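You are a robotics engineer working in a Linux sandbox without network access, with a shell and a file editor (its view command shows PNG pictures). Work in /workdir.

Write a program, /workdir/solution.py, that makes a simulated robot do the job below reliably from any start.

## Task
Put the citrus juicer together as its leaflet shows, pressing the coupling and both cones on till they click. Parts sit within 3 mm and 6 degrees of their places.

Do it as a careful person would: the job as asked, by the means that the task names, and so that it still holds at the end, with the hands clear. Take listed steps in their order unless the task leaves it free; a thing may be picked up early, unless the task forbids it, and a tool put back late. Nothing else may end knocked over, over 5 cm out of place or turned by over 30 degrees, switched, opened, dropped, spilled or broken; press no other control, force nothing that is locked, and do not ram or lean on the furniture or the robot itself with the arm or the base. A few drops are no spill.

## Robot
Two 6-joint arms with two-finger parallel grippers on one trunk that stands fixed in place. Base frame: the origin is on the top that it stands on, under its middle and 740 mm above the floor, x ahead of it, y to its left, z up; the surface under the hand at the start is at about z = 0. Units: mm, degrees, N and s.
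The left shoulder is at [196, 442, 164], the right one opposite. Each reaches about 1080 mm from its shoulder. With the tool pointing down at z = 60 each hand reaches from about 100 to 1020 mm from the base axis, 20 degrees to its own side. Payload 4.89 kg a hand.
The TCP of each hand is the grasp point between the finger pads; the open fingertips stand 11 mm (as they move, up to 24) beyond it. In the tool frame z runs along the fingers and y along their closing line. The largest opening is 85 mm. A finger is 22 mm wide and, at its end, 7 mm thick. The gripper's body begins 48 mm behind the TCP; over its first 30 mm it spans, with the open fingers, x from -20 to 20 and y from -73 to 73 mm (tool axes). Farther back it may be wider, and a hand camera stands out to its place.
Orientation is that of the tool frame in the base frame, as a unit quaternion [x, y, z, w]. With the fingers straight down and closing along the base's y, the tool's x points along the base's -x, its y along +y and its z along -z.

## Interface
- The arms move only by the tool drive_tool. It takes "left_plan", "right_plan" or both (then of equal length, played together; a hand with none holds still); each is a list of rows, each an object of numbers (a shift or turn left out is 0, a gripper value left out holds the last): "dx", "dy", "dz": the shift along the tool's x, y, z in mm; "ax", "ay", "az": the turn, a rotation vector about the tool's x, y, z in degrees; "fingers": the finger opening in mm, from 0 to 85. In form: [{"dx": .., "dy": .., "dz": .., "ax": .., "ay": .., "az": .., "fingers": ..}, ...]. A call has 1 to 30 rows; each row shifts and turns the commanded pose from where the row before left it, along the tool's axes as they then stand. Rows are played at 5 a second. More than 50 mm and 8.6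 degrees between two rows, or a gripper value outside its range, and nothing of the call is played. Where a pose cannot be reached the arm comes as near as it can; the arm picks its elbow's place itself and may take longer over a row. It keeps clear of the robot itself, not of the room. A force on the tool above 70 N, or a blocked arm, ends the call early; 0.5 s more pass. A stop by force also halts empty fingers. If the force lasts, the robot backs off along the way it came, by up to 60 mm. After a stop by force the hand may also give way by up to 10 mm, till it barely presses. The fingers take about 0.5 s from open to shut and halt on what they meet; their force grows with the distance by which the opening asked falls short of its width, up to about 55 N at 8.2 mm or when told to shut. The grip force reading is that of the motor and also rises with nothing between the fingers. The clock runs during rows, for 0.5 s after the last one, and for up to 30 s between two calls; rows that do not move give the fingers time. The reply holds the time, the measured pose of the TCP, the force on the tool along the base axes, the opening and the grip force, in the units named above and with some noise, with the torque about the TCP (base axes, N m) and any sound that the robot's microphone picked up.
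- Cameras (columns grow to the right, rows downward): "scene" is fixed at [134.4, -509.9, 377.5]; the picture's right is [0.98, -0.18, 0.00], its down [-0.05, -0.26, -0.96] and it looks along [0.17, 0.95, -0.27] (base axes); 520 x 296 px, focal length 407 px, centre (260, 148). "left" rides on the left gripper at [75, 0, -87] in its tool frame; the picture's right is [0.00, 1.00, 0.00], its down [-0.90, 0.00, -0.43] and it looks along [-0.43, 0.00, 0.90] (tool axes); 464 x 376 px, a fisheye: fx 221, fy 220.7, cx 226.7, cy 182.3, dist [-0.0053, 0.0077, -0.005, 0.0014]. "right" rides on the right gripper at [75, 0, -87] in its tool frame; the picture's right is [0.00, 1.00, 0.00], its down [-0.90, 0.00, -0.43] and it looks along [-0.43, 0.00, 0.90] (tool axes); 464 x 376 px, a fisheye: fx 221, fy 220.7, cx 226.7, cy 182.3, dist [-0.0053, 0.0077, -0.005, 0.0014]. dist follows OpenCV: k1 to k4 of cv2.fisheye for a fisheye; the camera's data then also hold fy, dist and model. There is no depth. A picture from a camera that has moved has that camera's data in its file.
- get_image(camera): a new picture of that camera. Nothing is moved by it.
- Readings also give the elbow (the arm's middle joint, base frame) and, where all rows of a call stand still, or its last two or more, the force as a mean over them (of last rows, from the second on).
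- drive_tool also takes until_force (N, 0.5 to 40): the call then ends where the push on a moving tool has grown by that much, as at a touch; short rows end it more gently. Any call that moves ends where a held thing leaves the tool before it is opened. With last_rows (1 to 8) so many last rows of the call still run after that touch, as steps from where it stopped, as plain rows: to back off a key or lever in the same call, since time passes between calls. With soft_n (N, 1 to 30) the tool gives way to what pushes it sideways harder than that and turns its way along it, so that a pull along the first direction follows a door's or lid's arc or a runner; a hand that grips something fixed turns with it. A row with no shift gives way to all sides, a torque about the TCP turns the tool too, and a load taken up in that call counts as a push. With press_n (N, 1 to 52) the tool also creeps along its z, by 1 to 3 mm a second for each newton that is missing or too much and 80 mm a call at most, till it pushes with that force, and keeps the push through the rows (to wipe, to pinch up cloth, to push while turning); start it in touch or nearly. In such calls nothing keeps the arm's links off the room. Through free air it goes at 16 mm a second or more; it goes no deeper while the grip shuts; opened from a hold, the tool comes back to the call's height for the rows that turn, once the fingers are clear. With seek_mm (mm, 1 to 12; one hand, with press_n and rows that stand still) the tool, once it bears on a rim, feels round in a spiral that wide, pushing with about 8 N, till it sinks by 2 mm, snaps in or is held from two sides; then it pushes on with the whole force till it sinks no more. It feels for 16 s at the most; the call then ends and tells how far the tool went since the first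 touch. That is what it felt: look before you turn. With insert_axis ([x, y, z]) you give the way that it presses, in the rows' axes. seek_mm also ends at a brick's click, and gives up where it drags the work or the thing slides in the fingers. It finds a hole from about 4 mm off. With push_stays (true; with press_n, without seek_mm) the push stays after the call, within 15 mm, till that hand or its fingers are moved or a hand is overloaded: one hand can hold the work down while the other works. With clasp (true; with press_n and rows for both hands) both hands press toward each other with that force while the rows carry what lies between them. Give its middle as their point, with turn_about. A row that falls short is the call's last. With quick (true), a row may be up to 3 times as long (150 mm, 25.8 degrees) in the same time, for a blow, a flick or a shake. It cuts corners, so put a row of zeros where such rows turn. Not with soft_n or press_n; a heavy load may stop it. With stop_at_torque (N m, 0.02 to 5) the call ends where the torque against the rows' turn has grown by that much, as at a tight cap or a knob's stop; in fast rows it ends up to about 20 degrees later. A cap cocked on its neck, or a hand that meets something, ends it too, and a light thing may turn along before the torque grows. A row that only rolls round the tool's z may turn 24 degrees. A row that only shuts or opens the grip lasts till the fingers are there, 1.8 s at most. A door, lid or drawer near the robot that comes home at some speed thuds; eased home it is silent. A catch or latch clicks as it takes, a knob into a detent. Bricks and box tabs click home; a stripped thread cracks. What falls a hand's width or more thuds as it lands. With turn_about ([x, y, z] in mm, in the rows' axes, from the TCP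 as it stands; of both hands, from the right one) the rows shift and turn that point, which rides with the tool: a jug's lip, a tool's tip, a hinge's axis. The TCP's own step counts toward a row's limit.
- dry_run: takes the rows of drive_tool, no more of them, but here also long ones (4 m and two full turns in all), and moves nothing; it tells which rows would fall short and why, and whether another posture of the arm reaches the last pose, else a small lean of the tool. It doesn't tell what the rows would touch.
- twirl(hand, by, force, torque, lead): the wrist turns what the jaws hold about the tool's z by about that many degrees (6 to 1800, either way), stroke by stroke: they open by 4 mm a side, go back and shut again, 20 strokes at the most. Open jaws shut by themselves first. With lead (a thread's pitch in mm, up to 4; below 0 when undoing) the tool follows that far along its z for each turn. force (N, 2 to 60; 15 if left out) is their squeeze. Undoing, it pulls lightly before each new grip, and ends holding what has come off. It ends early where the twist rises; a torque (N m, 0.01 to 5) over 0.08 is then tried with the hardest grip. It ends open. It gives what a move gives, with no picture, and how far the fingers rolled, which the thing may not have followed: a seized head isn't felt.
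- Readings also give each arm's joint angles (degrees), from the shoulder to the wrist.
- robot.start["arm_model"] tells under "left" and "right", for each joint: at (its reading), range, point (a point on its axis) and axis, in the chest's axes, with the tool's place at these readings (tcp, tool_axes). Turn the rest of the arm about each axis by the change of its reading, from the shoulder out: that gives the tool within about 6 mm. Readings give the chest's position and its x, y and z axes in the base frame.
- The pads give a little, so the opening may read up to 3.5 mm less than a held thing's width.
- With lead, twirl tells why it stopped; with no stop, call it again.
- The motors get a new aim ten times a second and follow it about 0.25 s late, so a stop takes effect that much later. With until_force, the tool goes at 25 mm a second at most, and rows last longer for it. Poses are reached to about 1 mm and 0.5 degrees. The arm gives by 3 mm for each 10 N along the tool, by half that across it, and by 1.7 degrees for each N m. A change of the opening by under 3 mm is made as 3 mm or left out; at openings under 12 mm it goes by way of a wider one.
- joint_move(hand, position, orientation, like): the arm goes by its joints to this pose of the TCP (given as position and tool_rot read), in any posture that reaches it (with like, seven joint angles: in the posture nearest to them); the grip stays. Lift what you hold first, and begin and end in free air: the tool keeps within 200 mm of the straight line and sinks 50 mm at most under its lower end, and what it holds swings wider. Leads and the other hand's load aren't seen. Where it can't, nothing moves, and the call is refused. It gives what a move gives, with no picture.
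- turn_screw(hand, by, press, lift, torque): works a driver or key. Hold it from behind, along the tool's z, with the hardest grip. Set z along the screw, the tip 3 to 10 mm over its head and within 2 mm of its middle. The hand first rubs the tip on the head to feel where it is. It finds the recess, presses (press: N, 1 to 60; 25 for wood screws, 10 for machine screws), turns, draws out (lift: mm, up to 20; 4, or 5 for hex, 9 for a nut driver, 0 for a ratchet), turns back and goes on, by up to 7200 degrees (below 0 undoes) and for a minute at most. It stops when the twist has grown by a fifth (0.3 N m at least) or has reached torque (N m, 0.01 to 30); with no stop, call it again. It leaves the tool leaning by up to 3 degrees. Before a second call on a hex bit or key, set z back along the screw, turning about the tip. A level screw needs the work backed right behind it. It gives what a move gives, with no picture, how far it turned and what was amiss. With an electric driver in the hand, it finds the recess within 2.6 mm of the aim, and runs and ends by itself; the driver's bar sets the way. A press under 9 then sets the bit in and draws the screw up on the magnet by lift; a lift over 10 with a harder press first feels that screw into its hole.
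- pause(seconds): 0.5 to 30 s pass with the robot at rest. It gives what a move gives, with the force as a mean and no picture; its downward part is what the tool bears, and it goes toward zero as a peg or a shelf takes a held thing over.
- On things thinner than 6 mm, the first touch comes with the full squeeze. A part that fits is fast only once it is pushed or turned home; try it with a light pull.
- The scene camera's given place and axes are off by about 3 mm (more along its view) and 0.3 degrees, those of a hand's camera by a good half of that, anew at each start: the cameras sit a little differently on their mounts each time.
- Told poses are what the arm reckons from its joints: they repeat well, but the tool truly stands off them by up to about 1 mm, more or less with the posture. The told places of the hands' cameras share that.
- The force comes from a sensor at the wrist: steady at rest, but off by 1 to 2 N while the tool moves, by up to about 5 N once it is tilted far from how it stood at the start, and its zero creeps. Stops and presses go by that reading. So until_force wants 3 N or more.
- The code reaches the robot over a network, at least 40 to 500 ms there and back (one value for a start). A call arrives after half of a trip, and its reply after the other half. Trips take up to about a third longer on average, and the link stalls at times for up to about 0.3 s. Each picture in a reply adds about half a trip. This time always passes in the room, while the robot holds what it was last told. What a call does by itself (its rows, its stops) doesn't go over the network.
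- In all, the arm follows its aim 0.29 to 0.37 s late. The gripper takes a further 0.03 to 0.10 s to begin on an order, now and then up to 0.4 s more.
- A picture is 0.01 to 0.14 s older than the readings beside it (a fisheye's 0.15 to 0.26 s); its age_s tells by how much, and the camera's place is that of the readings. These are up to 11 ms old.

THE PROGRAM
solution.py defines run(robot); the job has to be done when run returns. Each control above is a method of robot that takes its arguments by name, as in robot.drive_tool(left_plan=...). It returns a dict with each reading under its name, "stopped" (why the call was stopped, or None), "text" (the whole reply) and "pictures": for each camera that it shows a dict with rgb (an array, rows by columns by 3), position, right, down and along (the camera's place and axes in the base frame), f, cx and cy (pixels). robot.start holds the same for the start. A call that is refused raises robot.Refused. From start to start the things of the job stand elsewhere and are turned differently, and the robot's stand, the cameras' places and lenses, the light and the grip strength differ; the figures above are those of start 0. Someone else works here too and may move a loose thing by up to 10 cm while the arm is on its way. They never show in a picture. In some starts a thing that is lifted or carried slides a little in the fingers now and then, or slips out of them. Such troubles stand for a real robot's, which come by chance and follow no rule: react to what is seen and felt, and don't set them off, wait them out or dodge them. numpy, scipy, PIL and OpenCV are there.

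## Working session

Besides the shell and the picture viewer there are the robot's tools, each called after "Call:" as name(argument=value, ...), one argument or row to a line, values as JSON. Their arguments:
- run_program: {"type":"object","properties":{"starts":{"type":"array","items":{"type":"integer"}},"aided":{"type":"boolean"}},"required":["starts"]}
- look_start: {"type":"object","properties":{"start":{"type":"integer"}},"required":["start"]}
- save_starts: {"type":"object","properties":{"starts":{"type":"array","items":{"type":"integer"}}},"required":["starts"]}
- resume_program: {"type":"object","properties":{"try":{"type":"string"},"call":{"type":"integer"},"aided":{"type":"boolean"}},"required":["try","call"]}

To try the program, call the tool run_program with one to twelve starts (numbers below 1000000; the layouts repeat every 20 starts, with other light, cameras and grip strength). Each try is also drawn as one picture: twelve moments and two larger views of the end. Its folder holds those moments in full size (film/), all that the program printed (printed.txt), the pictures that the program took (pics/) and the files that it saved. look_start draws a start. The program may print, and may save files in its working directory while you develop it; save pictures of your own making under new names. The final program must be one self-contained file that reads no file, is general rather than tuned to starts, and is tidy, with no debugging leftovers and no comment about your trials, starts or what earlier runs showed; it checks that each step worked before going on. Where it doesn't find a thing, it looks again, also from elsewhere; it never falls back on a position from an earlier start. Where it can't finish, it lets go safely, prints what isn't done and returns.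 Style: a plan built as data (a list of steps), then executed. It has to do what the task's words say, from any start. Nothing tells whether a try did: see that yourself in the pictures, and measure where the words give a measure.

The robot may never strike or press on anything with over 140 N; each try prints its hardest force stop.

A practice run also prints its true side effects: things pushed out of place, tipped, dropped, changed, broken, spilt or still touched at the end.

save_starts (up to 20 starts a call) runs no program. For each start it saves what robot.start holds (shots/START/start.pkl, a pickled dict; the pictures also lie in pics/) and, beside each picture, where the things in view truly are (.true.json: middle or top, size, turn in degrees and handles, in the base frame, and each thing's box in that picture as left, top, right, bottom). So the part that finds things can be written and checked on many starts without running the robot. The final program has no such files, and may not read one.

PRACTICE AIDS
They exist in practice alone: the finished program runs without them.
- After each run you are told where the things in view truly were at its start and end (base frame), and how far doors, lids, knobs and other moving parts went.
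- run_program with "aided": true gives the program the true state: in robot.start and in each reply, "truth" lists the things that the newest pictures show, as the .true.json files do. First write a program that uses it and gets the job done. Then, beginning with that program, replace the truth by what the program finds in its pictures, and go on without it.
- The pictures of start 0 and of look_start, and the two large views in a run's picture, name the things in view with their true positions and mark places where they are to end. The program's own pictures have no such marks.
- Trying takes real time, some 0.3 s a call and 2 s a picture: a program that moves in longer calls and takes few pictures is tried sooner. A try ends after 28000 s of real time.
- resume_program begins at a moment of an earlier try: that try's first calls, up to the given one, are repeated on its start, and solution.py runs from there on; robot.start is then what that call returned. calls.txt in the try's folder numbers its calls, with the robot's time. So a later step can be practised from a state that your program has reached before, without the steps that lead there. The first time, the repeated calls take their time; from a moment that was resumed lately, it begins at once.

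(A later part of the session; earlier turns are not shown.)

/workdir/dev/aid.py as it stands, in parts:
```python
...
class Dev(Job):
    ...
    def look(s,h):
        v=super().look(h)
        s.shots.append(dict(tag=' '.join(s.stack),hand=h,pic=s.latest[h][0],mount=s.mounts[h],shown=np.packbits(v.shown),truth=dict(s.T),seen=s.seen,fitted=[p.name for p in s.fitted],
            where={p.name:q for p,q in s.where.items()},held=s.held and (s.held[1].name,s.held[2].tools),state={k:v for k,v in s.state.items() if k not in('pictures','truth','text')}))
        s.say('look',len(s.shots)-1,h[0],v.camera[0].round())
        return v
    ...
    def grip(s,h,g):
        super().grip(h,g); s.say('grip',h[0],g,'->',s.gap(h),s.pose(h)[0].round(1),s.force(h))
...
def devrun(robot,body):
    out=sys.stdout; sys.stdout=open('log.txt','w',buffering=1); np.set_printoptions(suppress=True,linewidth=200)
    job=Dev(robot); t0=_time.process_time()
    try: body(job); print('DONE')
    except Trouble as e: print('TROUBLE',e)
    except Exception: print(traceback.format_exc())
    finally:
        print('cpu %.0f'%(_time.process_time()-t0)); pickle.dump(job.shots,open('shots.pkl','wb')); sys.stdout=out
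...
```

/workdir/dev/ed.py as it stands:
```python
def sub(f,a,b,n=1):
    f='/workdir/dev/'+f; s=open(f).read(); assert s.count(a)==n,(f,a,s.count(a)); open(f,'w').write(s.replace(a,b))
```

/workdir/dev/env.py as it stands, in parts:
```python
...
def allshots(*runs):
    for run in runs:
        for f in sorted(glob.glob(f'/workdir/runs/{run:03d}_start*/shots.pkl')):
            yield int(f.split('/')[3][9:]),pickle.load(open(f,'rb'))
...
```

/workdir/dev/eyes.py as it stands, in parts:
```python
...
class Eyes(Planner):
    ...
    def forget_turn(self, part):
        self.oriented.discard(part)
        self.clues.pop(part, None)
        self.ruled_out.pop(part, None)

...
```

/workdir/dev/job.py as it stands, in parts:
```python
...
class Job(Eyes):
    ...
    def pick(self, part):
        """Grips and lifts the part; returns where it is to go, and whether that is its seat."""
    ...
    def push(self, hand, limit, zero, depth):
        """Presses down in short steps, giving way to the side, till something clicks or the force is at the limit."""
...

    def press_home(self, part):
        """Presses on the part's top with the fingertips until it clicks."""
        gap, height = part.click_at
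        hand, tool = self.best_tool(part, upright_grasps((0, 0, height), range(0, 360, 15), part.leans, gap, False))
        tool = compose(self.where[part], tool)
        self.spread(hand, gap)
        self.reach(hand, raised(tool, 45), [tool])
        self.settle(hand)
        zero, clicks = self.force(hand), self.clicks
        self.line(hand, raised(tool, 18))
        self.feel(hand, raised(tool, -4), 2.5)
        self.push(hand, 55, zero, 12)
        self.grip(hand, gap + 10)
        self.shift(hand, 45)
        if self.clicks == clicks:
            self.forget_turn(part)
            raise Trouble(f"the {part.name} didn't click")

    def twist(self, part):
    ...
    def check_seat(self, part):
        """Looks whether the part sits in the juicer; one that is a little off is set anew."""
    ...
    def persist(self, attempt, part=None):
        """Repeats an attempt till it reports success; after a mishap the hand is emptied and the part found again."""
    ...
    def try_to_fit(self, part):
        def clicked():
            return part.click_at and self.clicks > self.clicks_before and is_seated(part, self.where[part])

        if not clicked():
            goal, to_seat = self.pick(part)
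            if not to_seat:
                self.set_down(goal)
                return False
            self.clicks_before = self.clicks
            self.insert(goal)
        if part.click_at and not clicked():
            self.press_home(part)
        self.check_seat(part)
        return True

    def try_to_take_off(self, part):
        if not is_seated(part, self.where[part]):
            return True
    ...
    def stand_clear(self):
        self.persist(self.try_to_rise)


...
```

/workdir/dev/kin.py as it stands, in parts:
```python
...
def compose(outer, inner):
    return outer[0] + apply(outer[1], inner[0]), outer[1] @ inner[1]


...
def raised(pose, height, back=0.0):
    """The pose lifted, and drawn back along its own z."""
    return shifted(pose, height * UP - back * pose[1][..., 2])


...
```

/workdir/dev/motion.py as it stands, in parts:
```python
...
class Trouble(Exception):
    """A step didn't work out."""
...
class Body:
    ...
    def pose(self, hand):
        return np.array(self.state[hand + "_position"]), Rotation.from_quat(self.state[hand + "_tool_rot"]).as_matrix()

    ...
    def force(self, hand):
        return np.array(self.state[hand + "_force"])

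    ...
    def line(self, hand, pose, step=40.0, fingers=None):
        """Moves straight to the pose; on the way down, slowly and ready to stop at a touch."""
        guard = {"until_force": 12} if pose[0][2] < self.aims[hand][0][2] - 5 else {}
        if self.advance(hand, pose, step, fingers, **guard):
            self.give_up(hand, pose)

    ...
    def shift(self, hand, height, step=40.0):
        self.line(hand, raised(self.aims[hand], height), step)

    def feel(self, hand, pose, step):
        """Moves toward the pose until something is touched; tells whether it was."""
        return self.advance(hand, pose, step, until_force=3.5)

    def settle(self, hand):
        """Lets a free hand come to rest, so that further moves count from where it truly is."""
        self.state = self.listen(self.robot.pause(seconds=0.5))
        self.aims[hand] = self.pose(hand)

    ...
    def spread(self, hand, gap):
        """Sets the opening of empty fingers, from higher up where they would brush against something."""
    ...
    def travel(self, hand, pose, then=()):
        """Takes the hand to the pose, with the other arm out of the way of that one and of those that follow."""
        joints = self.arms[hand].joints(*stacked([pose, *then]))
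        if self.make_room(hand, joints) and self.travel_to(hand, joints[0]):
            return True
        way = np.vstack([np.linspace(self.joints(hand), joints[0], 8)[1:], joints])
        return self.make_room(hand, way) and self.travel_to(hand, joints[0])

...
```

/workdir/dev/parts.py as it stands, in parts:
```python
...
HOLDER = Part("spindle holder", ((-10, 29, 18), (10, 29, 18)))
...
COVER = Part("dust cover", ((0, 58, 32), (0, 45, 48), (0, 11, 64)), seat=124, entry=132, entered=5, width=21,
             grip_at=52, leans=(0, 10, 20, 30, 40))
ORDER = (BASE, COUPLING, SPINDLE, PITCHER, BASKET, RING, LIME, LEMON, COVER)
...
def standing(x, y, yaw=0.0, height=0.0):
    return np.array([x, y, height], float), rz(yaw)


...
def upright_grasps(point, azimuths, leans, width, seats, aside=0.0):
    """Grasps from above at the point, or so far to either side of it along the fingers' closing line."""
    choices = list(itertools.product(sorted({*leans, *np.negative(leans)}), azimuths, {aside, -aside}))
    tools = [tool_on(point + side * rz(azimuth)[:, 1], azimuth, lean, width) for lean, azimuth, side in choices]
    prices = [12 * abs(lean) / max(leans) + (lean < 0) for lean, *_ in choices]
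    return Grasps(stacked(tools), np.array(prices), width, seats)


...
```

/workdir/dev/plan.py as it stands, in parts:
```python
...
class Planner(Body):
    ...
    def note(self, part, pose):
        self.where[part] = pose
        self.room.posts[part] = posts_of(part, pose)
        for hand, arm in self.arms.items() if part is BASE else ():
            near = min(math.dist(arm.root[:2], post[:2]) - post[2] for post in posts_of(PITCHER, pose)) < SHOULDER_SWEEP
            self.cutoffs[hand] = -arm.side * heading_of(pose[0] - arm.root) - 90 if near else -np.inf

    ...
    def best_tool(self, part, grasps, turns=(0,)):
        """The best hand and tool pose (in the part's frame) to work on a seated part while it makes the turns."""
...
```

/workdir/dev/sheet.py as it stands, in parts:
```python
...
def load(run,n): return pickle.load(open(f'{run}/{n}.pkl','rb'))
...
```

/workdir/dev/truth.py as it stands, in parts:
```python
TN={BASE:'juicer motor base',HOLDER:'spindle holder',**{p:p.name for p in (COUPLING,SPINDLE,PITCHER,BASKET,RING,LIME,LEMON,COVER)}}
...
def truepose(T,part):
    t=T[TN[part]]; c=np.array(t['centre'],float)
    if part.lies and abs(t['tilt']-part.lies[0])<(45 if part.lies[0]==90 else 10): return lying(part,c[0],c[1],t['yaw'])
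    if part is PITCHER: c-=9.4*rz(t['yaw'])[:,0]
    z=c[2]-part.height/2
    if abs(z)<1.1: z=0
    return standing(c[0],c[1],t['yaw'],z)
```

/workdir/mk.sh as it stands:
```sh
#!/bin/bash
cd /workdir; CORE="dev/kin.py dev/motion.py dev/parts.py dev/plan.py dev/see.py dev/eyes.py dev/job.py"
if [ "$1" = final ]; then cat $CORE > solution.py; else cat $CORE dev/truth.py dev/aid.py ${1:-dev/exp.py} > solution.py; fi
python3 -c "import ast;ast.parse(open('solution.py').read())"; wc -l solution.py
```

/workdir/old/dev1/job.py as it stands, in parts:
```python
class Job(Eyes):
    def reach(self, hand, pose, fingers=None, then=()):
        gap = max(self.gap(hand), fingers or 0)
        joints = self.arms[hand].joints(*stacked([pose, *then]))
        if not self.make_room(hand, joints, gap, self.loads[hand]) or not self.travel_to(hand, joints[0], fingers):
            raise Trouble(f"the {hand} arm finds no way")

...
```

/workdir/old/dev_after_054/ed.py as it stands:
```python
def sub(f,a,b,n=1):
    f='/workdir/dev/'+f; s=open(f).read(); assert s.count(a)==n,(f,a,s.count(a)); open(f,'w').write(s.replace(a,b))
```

```bash
cd /workdir && cat > /tmp/a.py <<'E'
exec(open('/workdir/dev/env.py').read())
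rows=[]
for run in (40,44,45,46,48,50,51,52,57,58,60,61):
  for s,S in allshots(run):
    L=open(f'/workdir/runs/{run:03d}_start{s}/log.txt').read()
    if 'DONE' not in L: continue
    T=S[-1]['truth']; P={p:truepose(T,p) for p in ORDER}
    d=lambda p,q:math.dist(P[p][0][:2],P[q][0][:2])
    rows.append((run,s,T['dust cover']['centre'][2],T['dust cover']['tilt'],d(COVER,BASE),d(COVER,BASKET),d(BASKET,BASE),d(RING,BASE),d(PITCHER,BASE),max(T[TN[p]]['tilt'] for p in ORDER[1:-1])))
R=np.array(rows); print(len(R))
print(R[(R[:,2]!=157)|(R[:,3]>0)|(R[:,4:9].max(axis=1)>2.5)|(R[:,9]>1)].round(1))
print(np.percentile(R[:,4:9],[50,90,100],axis=0).round(1))
E
python3 /tmp/a.py; cat dev/plan.py
```

```text
112
[[ 40.  340.  157.    0.    0.    1.    1.    2.    1.3   2. ]
 [ 40.  355.  157.    0.    1.4   1.    1.    1.4   0.7   2. ]
 [ 44.  321.   32.    0.  334.  333.    1.4 347.6   0.7   1. ]
 [ 44.  322.   32.    0.  394.4 393.5   1.  377.3   0.3   1. ]
 [ 44.  324.   32.    0.  409.7 408.8   1.  316.3   1.2   1. ]
 [ 44.  326.   32.    0.  403.9 403.9   0.  306.1   0.5   2. ]
 [ 44.  330.   32.    0.  314.7 313.9   1.4 358.9   1.2   0. ]
 [ 44.  333.   32.    0.  366.8 366.8   0.  370.1   0.2   1. ]
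 [ 45.  321.   32.    0.  332.1 332.1   0.  347.4   0.9   1. ]
 [ 45.  324.   32.    0.  408.  407.4   1.  315.5   1.8   0. ]
 [ 45.  326.   32.    0.  386.4 388.1   2.2 261.8   1.4   2. ]
 [ 45.  330.   32.    0.  320.  321.2   1.4 358.4   0.4   1. ]
 [ 45.  333.   32.    0.  366.8 367.2   1.  370.1   0.2   1. ]
 [ 45.  335.   32.    0.  361.6 361.6   0.  254.9   0.1   1. ]
 [ 52.  443.   32.    0.  226.1 402.9 188.4 346.4   0.5   2. ]
 [ 61.  518.  157.    0.    3.6   1.    2.8   2.8   1.1   2. ]]
[[  1.2   1.    1.    1.    0.8]
 [305.8 320.4   1.4 261.2   1.4]
 [409.7 408.8 188.4 377.3   1.9]]


# ---- Choosing hands, grasps and places -------------------------------------------------------------------------------

APPROACH = ((0, 0), (45, 0), (45, 45), (110, 0))
AMPLE = 15.0
SHOULDER_SWEEP = 220.0


class Carry(NamedTuple):
    hand: str
    grasp: Grasps
    goal: tuple
    to_seat: bool


class Planner(Body):
    """Keeps where the parts are, and rates the ways to take them."""

    def __init__(self, robot):
        super().__init__(robot)
        self.where = {}
        self.fitted = [BASE]
        self.keep_free = []

    def note(self, part, pose):
        self.where[part] = pose
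        self.room.posts[part] = posts_of(part, pose)
        for hand, arm in self.arms.items() if part is BASE else ():
            near = min(math.dist(arm.root[:2], post[:2]) - post[2] for post in posts_of(PITCHER, pose)) < SHOULDER_SWEEP
            self.cutoffs[hand] = -arm.side * heading_of(pose[0] - arm.root) - 90 if near else -np.inf

    def ahead(self, part):
        """A planner for the time when it is the part's turn; what has yet to be fitted counts in both its places."""
        later = copy.copy(self)
        later.room, later.where = copy.copy(self.room), dict(self.where)
        later.room.posts, later.fitted = dict(self.room.posts), list(ORDER[:ORDER.index(part)])
        later.room.berth += 5
        for earlier in later.fitted[len(self.fitted):]:
            later.note(earlier, raised(self.where[BASE], earlier.seat))
            later.room.posts[earlier] += self.room.posts[earlier]
        return later

    def open_to(self, hand, joints, at_juicer=False):
        """Which postures are on this side of a juicer in the shoulder's way, and unlike those that weren't reached."""
        allowed = joints[:, 0] > (self.cutoffs[hand] if at_juicer or COUPLING in self.fitted else -np.inf)
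        for dead_end in self.dead_ends[hand]:
            allowed &= np.abs(joints - dead_end).max(axis=1) > 15
        return allowed

    def room_for(self, hand, tools, gap, skip, skew=0.05):
        """The least clearance on the way down to each of the tool poses; the fingers have to close about level."""
        slack = np.where((np.abs(tools[1][:, 2, 1]) < skew) & (tools[1][:, 2, 2] < -0.45), AMPLE, -1.0)
        for rise, back in APPROACH:
            alive = np.flatnonzero(slack >= 0)
            joints = self.arms[hand].joints(*raised(pick_out(tools, alive), rise, back))
            slack[alive] = np.minimum(slack[alive], self.slack(hand, joints, gap, skip=skip, partner=False))
            slack[alive[~self.open_to(hand, joints, BASE in skip)]] = -1
        return np.where(slack >= 0, slack, -np.inf)

    def detour(self, hand, tools):
        """A small price for turning the wrist far from how it stands."""
        return 1.5 * np.sqrt(np.abs(3 - (tools[1] * self.pose(hand)[1]).sum(axis=(-1, -2))))

    def worth(self, hand, part, pose, grasps):
        """How good each grasp is for taking the part from the pose or for leaving it there."""
        skip = {part, HOLDER} if part is SPINDLE and not is_lying(pose) else {part}
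        tools = compose(pose, grasps.tools)
        if is_perched(part, pose):
            room = self.room_for(hand, tools, grasps.opening, {part, *self.fitted}, 0.5)
            room += 4 * np.minimum(self.from_juicer(tools, grasps.opening), 3)
            return room - 20 * np.abs(tools[1][:, 2, 1]) - grasps.prices
        if is_seated(part, pose):
            skip |= set(self.fitted) - {RING}
        return self.room_for(hand, tools, grasps.opening, skip) - grasps.prices

    def from_juicer(self, tools, gap):
        """The hand's clearance from the rims and the hub of the juicer at each of the tool poses."""
        balls = hand_balls(gap)
        x, y, z = np.moveaxis(placed(tools, balls[:, :3]) - self.where[BASE][0], -1, 0)
        gaps = [from_corner(np.maximum(np.hypot(x, y) - outer, inner - np.hypot(x, y)), z - height)
                for part in self.fitted for inner, outer, height in RELIEF[part]]
        return (np.min(gaps, axis=0) - balls[:, 3]).min(axis=-1)

    def best_tool(self, part, grasps, turns=(0,)):
        """The best hand and tool pose (in the part's frame) to work on a seated part while it makes the turns."""
        position, axes = self.where[part]
        worth = {hand: -grasps.prices - self.detour(hand, compose(self.where[part], grasps.tools))
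                 - math.dist(self.pose(hand)[0], position) / 30 for hand in HANDS}
        for hand, angle in itertools.product(HANDS, turns):
            tools = compose((position, axes @ rz(angle)), grasps.tools)
            room = self.room_for(hand, tools, grasps.width, [part, *self.fitted])
            worth[hand] += (room + 4 * np.minimum(self.from_juicer(tools, grasps.width), 3)) / len(turns)
        hand = max(HANDS, key=lambda hand: worth[hand].max())
        if worth[hand].max() < -60:
            raise Trouble(f"no hand reaches the {part.name}")
        return hand, pick_out(grasps.tools, worth[hand].argmax())

    def seats(self, part):
        """The part's possible poses in the juicer, the least turned first; if it is toppled, those that stand it up."""
        if is_toppled(part, self.where[part]):
            spots, spins = self.spots(part, self.where[part][0])[:90:10], range(0, 360, 30 if part is BASKET else 360)
            return [compose(tilted(part, *spot, yaw, tilt), standing(0, 0, spin))
                    for spot, tilt, yaw, spin in itertools.product(spots, part.rights, range(0, 360, 30), spins)]
        key, period = KEYS.get(part, (part, 15))
        yaws = yaw_of(self.where[key]) + np.arange(0, 360, period)
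        present = yaw_of(self.where[part]) + 180 * is_lying(self.where[part])
        yaws = sorted(yaws, key=lambda yaw: abs(wrap(yaw - present)))
        return [standing(*self.where[BASE][0][:2], yaw, part.seat) for yaw in yaws]

    def elbow_room(self, part, spots):
        """How far the part would be at each spot from other things and from the shoulders."""
        shunned = [*(arm.root for arm in self.arms.values()), *self.keep_free]
        gaps = [np.linalg.norm((spots - place)[:, :2], axis=1) - 170 for place in shunned]
        gaps += [self.room.from_things(spots[:, None], 0, {part}), self.room.from_fixtures(spots[:, None], 0)]
        return np.min(gaps, axis=0) - part.size

    def spots(self, part, near):
        """Free places on the bench, the roomy and near ones first."""
        spots = box(range(200, 540, 30), range(-330, 900, 30), [10])
        clear = self.elbow_room(part, spots)
        order = np.argsort(np.linalg.norm((spots - near)[:, :2], axis=1) - 5 * np.minimum(clear, 60))
        return spots[order[clear[order] > 12], :2]

    def resting_poses(self, part, spot):
        lies = part in (COUPLING, SPINDLE) or is_toppled(part, self.where[part])
        return [lying(part, *spot, yaw) if lies else standing(*spot, yaw) for yaw in range(0, 360, 30)]

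    def best_seats(self, hand, part, grasps):
        """For each grasp, the worth of its best seat, and that seat."""
        seats = self.seats(part)
        worth, best = np.full(len(grasps.prices), -np.inf), np.zeros(len(grasps.prices), int)
        for index, seat in enumerate(seats):
            price = 3 * index / len(seats)
            wanting = np.flatnonzero(worth < AMPLE - price)
            value = self.worth(hand, part, seat, grasps.only(wanting)) + grasps.prices[wanting] - price
            better = value > worth[wanting]
            worth[wanting[better]], best[wanting[better]] = value[better], index
        return worth, [seats[index] for index in best]

    def picks(self, part):
        """The hands and grasps that can take the part from where it is, with their worth."""
        pose = self.where[part]
        picks = [(hand, grasps, self.worth(hand, part, pose, grasps) - self.detour(hand, compose(pose, grasps.tools)))
                 for hand in HANDS for grasps in grasps_of(part, pose)]
        return [(hand, grasps.only(worth > -np.inf), worth[worth > -np.inf])
                for hand, grasps, worth in picks if worth.max() > -np.inf]

    def neighbour(self, part):
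        """The nearest loose part that could be moved away from this one, if there is any."""
        def distance(other):
            return math.dist(self.where[other][0][:2], self.where[part][0][:2])

        loose = [other for other in BULKY if other not in (*self.fitted, part) and distance(other) < 170]
        return next((other for other in sorted(loose, key=distance) if self.picks(other)), None)

    def prospects(self, part, spot):
        """A rating of the spot by its room and by the share of turns in which the part could be grasped there."""
        rests = self.resting_poses(part, spot[:2])[::2]
        grasps = grasps_of(part, rests[0])[0]
        share = np.mean([any(self.worth(hand, part, rest, grasps).max() > -np.inf for hand in HANDS) for rest in rests])
        return 100 * share + min(self.elbow_room(part, spot[None])[0], 50) + min(spot[0] - 170, 0)

    def best_nudge(self, part):
        """The best hand, with its first and last pose, to push the part to a better place with the shut fingers."""
        middle, options = middle_of(part, self.where[part]) * [1, 1, 0], []
        tips = upright_grasps((0, 0, 2.5), range(0, 360, 30), (0, 15, 30, 45), 0, False)
        for hand, way, far in itertools.product(HANDS, circle(1, 0, 24), (55, 100)):
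            path = middle + np.linspace(30, far, 4)[:, None] * way + 10 * UP
            start, halfway, end = (shifted(tips.tools, middle + (along - part.size) * way)
                                   for along in (-30, far / 2, far - 10))
            worth = sum(self.room_for(hand, tools, 0, {part}) for tools in (halfway, end))
            worth += self.room_for(hand, start, 0, ()) - tips.prices
            best = worth.argmax()
            if worth[best] > -np.inf and self.room.from_things(path[None], part.size, {part})[0] > -5:
                value = worth[best] / 3 + self.prospects(part, path[-1])
                options.append((value, hand, pick_out(start, best), pick_out(end, best)))
        if not options:
            raise Trouble(f"no hand reaches the {part.name}")
        return max(options, key=lambda option: option[0])[1:]

    def choose(self, part):
        """The next carry: to the part's seat, or else to a place from which a hand can take it there."""
        picks, options, toppled = self.picks(part), [], is_toppled(part, self.where[part])
        for hand, grasps, worth in picks:
            if grasps.seats and (toppled or part is ORDER[len(self.fitted)]):
                at_seat, seats = self.best_seats(hand, part, grasps)
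                options += [(value, Carry(hand, grasps.only(i), seats[i], not toppled))
                            for i, value in enumerate(worth + at_seat) if value > -np.inf]
        if picks and not options:
            options = self.ahead(part).stagings(part, picks)
        if not options:
            raise Trouble(f"no hand reaches the {part.name}")
        return max(options, key=lambda option: option[0])[1]

    def stagings(self, part, picks):
        """Carries to free places from which the part can go on to its seat, with their worth."""
        final = grasps_of(part, self.resting_poses(part, (0, 0))[0])[0]
        finals = {hand: final.only(np.isfinite(self.best_seats(hand, part, final)[0])) for hand in HANDS}
        options = []
        for rank, spot in enumerate(self.spots(part, self.where[part][0])[:120:2]):
            for rest in self.resting_poses(part, spot):
                onward = max(self.worth(hand, part, rest, finals[hand]).max(initial=-np.inf) for hand in HANDS)
                for hand, grasps, worth in picks if onward > -np.inf else ():
                    values = worth + self.worth(hand, part, rest, grasps) + onward - rank
                    options += [(value, Carry(hand, grasps.only(i), rest, False))
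                                for i, value in enumerate(values) if value > -np.inf]
            if options and rank >= 3:
                break
        return options
```

```bash
cd /workdir && cat > /tmp/e.py <<'E'
exec(open('/workdir/dev/ed.py').read())
sub('job.py','''    def press_home(self, part):
        """Presses on the part's top with the fingertips until it clicks."""
        gap, height = part.click_at
        hand, tool = self.best_tool(part, upright_grasps((0, 0, height), range(0, 360, 15), part.leans, gap, False))
        tool = compose(self.where[part], tool)
        self.spread(hand, gap)
        self.reach(hand, raised(tool, 45), [tool])
        self.settle(hand)
        zero, clicks = self.force(hand), self.clicks
        self.line(hand, raised(tool, 18))
        self.feel(hand, raised(tool, -4), 2.5)
        self.push(hand, 55, zero, 12)
        self.grip(hand, gap + 10)
        self.shift(hand, 45)
        if self.clicks == clicks:
            self.forget_turn(part)
            raise Trouble(f"the {part.name} didn't click")
''','''    def press_on(self, part, gap, height, limit):
        """Presses on a seated part with the fingertips; returns how much higher than it should be they found it."""
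        hand, tool = self.best_tool(part, upright_grasps((0, 0, height), range(0, 360, 15), part.leans, gap, False))
        tool = compose(self.where[part], tool)
        self.spread(hand, gap)
        self.reach(hand, raised(tool, 45), [tool])
        self.settle(hand)
        zero = self.force(hand)
        self.line(hand, raised(tool, 18))
        self.feel(hand, raised(tool, -4), 2.5)
        self.push(hand, limit, zero, 12)
        excess = self.pose(hand)[0][2] - tool[0][2]
        if part.click_at:
            self.grip(hand, gap + 10)
        self.shift(hand, 45)
        return excess

    def press_home(self, part):
        clicks = self.clicks
        self.press_on(part, *part.click_at, 55)
        if self.clicks == clicks:
            self.forget_turn(part)
            raise Trouble(f"the {part.name} didn't click")

    def check_height(self, part):
        """Feels whether an edge of the part is caught on the rim round its seat; if so, it is taken off again."""
        excess = self.press_on(part, 0, part.height, 5)
        if excess > 2 + 0.3 * self.corrections.count(part):
            self.corrections.append(part)
            self.note(part, raised(self.where[part], min(excess, part.entry - part.seat)))
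            self.pick(part)
            raise Trouble(f"the {part.name} was caught on the rim")
''')
sub('job.py','''        self.check_seat(part)
        return True
''','''        self.check_seat(part)
        if part is COVER:
            self.check_height(part)
        return True
''')
E
python3 /tmp/e.py; sed -n 60,98p dev/aid.py | cut -c1-220; cat dev/exp.py dev/exp_review.py
```

```text
for n in 'nudge fit gather pick insert press_home put_back set_down retrieve search check_seat push wiggle tap_about examine align straighten review'.split(): _wrap(n)
_scores=[]
_fit=fit
def fit(*a,**k):
    r=_fit(*a,**k); _scores.append(round(float(r[1]),2)); return r
_rf=refine_freely
Dev.free=0
def refine_freely(*a):
    r=_rf(*a); Dev.free=round(max(Dev.free,float(r[1])),2); return r
_fp=Job.find_perched
def _fp2(s,part): Dev.free=0; return _fp(s,part)
Job.find_perched=_fp2
_wrap('track',lambda s,p,r,a:f'{r} {_scores[-1]} '+s.err(p))
_wrap('find',lambda s,p,r,a:f'{r} '+s.err(p))
_wrap('find_perched',lambda s,p,r,a:f'{r} {_scores[-1:]} {s.free} '+s.err(p)+' z-axis %s'%s.where[p][1][:,2].round(2)+' TRUE %s %s'%(s.T[TN[p]]['centre'],s.T[TN[p]]['tilt']))
_wrap('place_basket',lambda s,p,r,a:f'{r} span {a[2]} n {len(a[0])} tilt %.0f '%math.degrees(math.acos(np.clip(s.where[BASKET][1][2,2],-1,1)))+'at %s TRUE %s %s'%(middle_of(BASKET,s.where[BASKET]).round(),s.T[TN[BASKET]]
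_wrap('orient_anew',lambda s,p,r,a:s.err(p))
_wrap('orient',lambda s,p,r,a:f'{r} '+s.err(p))
_wrap('read_coupling',lambda s,p,r,a:f'{_scores[-3:]} {COUPLING in s.oriented} '+s.err(COUPLING))
_wrap('calibrate',lambda s,p,r,a:f'{_scores[-1]} {s.mounts[a[0]].round(1)}')
_wrap('slide',lambda s,p,r,a:'%.1f'%r)
_wrap('sink',lambda s,p,r,a:'short %.1f'%r)
_wrap('inspect',lambda s,p,r,a:'' if r else 'NO VANTAGE')
_wrap('survey',lambda s,p,r,a:f'wall {s.room.wall} leaflet {s.room.leaflet}')
_wrap('make_room',lambda s,p,r,a:'' if r else 'NO ROOM')
_say=Dev.say
Dev.say=lambda s,*a:None if a[0] in('make_room','inspect') and not a[-1] else _say(s,*a)
def devrun(robot,body):
    out=sys.stdout; sys.stdout=open('log.txt','w',buffering=1); np.set_printoptions(suppress=True,linewidth=200)
    job=Dev(robot); t0=_time.process_time()
    try: body(job); print('DONE')
    except Trouble as e: print('TROUBLE',e)
    except Exception: print(traceback.format_exc())
    finally:
        print('cpu %.0f'%(_time.process_time()-t0)); pickle.dump(job.shots,open('shots.pkl','wb')); sys.stdout=out
def whole(job):
    try:
        for _,step,*a in PLAN: getattr(job,step.__name__)(*a)
    finally: job.stand_clear()
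def run(robot): devrun(robot,whole)

def body(job):
    seed=int(job.robot.start['pictures']['scene']['rgb'].astype(int).sum()); rng=np.random.default_rng(seed)
    try:
        for words,step,*a in PLAN:
            if step.__name__=='fit' and a[0] is COVER:
                part=RING; known={p:job.where[p] for p in (PITCHER,RING)}
                ang=rng.choice([-1,1])*rng.choice([6,8,12]); target=yaw_of(job.where[part])+ang
                job.twist=lambda p:wrap(target-yaw_of(job.where[p]))
                try: job.straighten(part,4.5); job.say('TWISTED',part.name,ang)
                except Trouble as e: job.say('Trying (twist)',e)
                del job.twist
                for p in known: job.note(p,known[p])
            getattr(job,step.__name__)(*a)
    finally: job.stand_clear()
def run(robot): devrun(robot,body)
```

```bash
cd /workdir && sed -i "s/^_wrap('slide',/_wrap('press_on',lambda s,p,r,a:'excess %.1f'%r+' TRUE %s %s'%(s.T[TN[p]]['centre'],s.T[TN[p]]['tilt']))\n_wrap('slide',/" dev/aid.py && cat > dev/exp_tmp.py <<'E'
def run(robot):
    first=pickle.load(open('/workdir/shots/0/start.pkl','rb'))
    for k in ('arm_model','chest position'): robot.start.setdefault(k,first[k])
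    def go(job):
        job.room.wall=620.; job.room.leaflet=(545.,174.); job.room.right_end=job.room.wall-960
        job.fitted=list(ORDER[:-1])
        for p in ORDER: job.note(p,standing(403,213,-96,p.seat))
        job.note(HOLDER,standing(310,314,-92))
        job.oriented|=set(ORDER)
        job.mounts['left']=np.array([75.5,0.3,-88.5]); job.look('left')
        try:
            job.travel('right',(job.pose('right')[0],job.pose('right')[1])); job.grip('right',85); job.look('right')
            def first_try(part):
                if not job.corrections:
                    job.check_seat(part); job.check_height(part); return True
                return job.try_to_fit(part)
            job.persist(first_try,COVER)
        finally: job.stand_clear()
    devrun(robot,go)
E
grep -h "survey wall" runs/061_start515/log.txt; grep -h calibrate runs/061_start515/log.txt; ./mk.sh dev/exp_tmp.py
```

```text
   6   calibrate  0.68 [ 73.9  -0.9 -86.3]
  18   calibrate  0.67 [ 73.7  -0.4 -88.3]
2356 solution.py
```

```bash
cd /workdir && grep -h "wall" runs/061_start515/log.txt runs/0*_start15/log.txt | head -3
```

```text
  25  survey  wall 647.0 leaflet (np.float64(546.0), np.float64(173.0))
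  23  survey  wall 647.0 leaflet (np.float64(546.0), np.float64(170.0))
  23  survey  wall 647.0 leaflet (np.float64(546.0), np.float64(173.0))
```

```bash
cd /workdir && sed -i 's/wall=620\./wall=647./; s/^            job.travel(.right.*$/            job.mounts["right"]=np.array([75.,0,-87]); job.look("right")/' dev/exp_tmp.py && ./mk.sh dev/exp_tmp.py
```

```text
2356 solution.py
```

Call:
resume_program(
  try="062_start2015",
  call=515,
  aided=true,
)

```text
start 2015: the program ran to its end; ended at 981 s after 83 calls; force stops 0; side effects: none; picture: runs/064_start2015/film.png
truly, at the start (base frame, mm): juicer motor base middle [354.0, 190.0, 37.0], turned -95.0 degrees; drive spindle middle [310.0, 314.0, 31.0], turned -92.0 degrees; juice pitcher middle [416.0, 432.0, 30.0], turned 96.0 degrees; pulp basket middle [383.0, -45.0, 13.0], turned 175.0 degrees; pulp control ring middle [145.0, 44.0, 12.0], turned 25.0 degrees; dust cover middle [223.0, 527.0, 32.0], turned -22.0 degrees; drive coupling middle [257.0, 187.0, 11.0], turned 63.0 degrees; lime cone middle [485.0, 84.0, 17.0], turned 73.0 degrees; lemon cone middle [480.0, 286.0, 23.0], turned -59.0 degrees; citrus juicer leaflet middle [643.0, 174.0, 133.0], turned -91.0 degrees; spindle holder middle [310.0, 314.0, 9.0], turned -92.0 degrees
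truly, at the end (base frame, mm): juicer motor base middle [403.0, 213.0, 37.0], turned -96.0 degrees; juice pitcher middle [402.0, 203.0, 92.0], turned -96.0 degrees; pulp basket middle [403.0, 213.0, 119.0], turned 174.0 degrees; pulp control ring middle [403.0, 213.0, 121.0], turned -94.0 degrees; dust cover middle [403.0, 212.0, 157.0], turned 72.0 degrees; lemon cone middle [402.0, 213.0, 142.0], turned -60.0 degrees; spindle holder middle [310.0, 314.0, 9.0], turned -92.0 degrees; citrus juicer leaflet middle [643.0, 174.0, 133.0], turned -91.0 degrees
```

```bash
cd /workdir && cut -c1-170 runs/064_start2015/log.txt | head -70
```

```text
 845  look 0 l [484. 258. 326.]
 847  look 1 r [ 403. -286.  659.]
 847  check_seat dust cover
 854    look 2 l [405. 219. 352.]
 854   track dust cover True 0.64 at [403.4 212.5 156. ] yaw -96 ERR [ 2.4  0.5 -5. ] yaw -71 tilt 4
 856   grip l 0 -> 0.0 [422.7 197.9 238.9] [-0.6  1.4 -0.4]
 865   push 
 866    . [403.6 213.  217.3] [0.2 1.1 2.6] 0.0
 867    . [403.6 213.  217.3] [-0.4  1.2  5.1] 0.0
 868    . [403.6 213.  217.3] [0.5 0.9 0.8] 0.0
 870  press_on dust cover excess 5.3 TRUE [401.0, 212.0, 161.0] 4
 870  pick dust cover
 870   orient dust cover None at [403.4 212.5 161.3] yaw -96 ERR [2.4 0.5 0.3] yaw -71 tilt 4
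 870   choose left seat lean 0 w 21
 872   grip l 35.0 -> 34.7 [403.6 213.  261.8] [ 0.3  0.  -0.3]
 875   look 3 l [357. 272. 384.]
 875   track dust cover True 0.75 at [402.8 212.7 161.3] yaw -96 ERR [1.8 0.7 0.3] yaw -72 tilt 4
 880   look 4 l [355. 271. 339.]
 880   track dust cover True 0.75 at [402.6 212.5 161.3] yaw -96 ERR [1.6 0.5 0.3] yaw -72 tilt 4
 886   grip l 0 -> 22.3 [403.2 211.7 205.2] [ 0.4 -0.2  0.8]
Trying again: the dust cover was caught on the rim.
 890  put_back dust cover
 891   grip l 0 -> 22.3 [402.4 212.  315.8] [ 0.9  0.6 -1.1]
 891   set_down dust cover
 906    grip l 29 -> 28.8 [231.6 149.2  79.6] [0.8 0.6 0.8]
 907  pick dust cover
 907   orient dust cover None at [230. 150.  32.] yaw 0 ERR [-171.  -62. -129.] yaw 24 tilt 4
 907   choose right seat lean 0 w 21
 910   grip r 35.0 -> 34.7 [ 478.  -286.   571.9] [ 0.1 -0.3 -0.6]
 922   look 5 r [156. 150. 253.]
 922   track dust cover True 0.76 at [229.6 146.2  32. ] yaw 0 ERR [-1.4 -1.8  0. ] yaw -72 tilt 0
 927   look 6 r [154. 146. 209.]
 927   track dust cover True 0.74 at [229.3 146.2  32. ] yaw 0 ERR [-1.7 -1.8  0. ] yaw -72 tilt 0
 933   grip r 0 -> 22.0 [229.6 145.7  75.6] [-0.5 -0.6 -0.2]
 937  insert dust cover
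 942    look 7 r [404. 210. 341.]
 942   track pulp basket True 0.64 at [400.7 211.2 119. ] yaw -96 ERR [-1.3 -1.8  0. ] yaw 90 tilt 0
 954    . [401.7 211.4 200.7] [-0.1 -0.1  0.5] 22.0
 954   sink  short 1.2
 956   grip r 29 -> 28.5 [401.6 211.4 200.7] [ 0.  -0.4  0. ]
 958  check_seat dust cover
 962    look 8 r [395. 205. 374.]
 962   track dust cover True 0.68 at [401.6 210.8 156. ] yaw 0 ERR [-1.4 -1.2 -1. ] yaw -72 tilt 0
 964   grip r 0 -> 0.0 [437.8 190.6 268. ] [ 0.3 -1.3 -0.5]
 973   push 
 974    . [401.7 211.  212.8] [-0.1 -0.8  2.5] 0.0
 976    . [401.7 211.1 212.7] [-0.2 -1.3  4.5] 0.0
 977    . [401.7 211.1 212.7] [-0.1 -1.7  6.6] 0.0
 978    . [401.7 211.1 212.8] [ 0.1 -0.4  0.7] 0.0
 979  press_on dust cover excess 0.8 TRUE [403.0, 212.0, 157.0] 0
DONE
cpu 2
```

```bash
cd /workdir && sed -i 's/if excess > 2 + 0.3 \* self.corrections.count(part):/if excess > 2.9 + 0.3 * self.corrections.count(part):/' dev/job.py && grep -n "excess >" dev/job.py && ./mk.sh
```

```text
310:        if excess > 2.9 + 0.3 * self.corrections.count(part):
2338 solution.py
```

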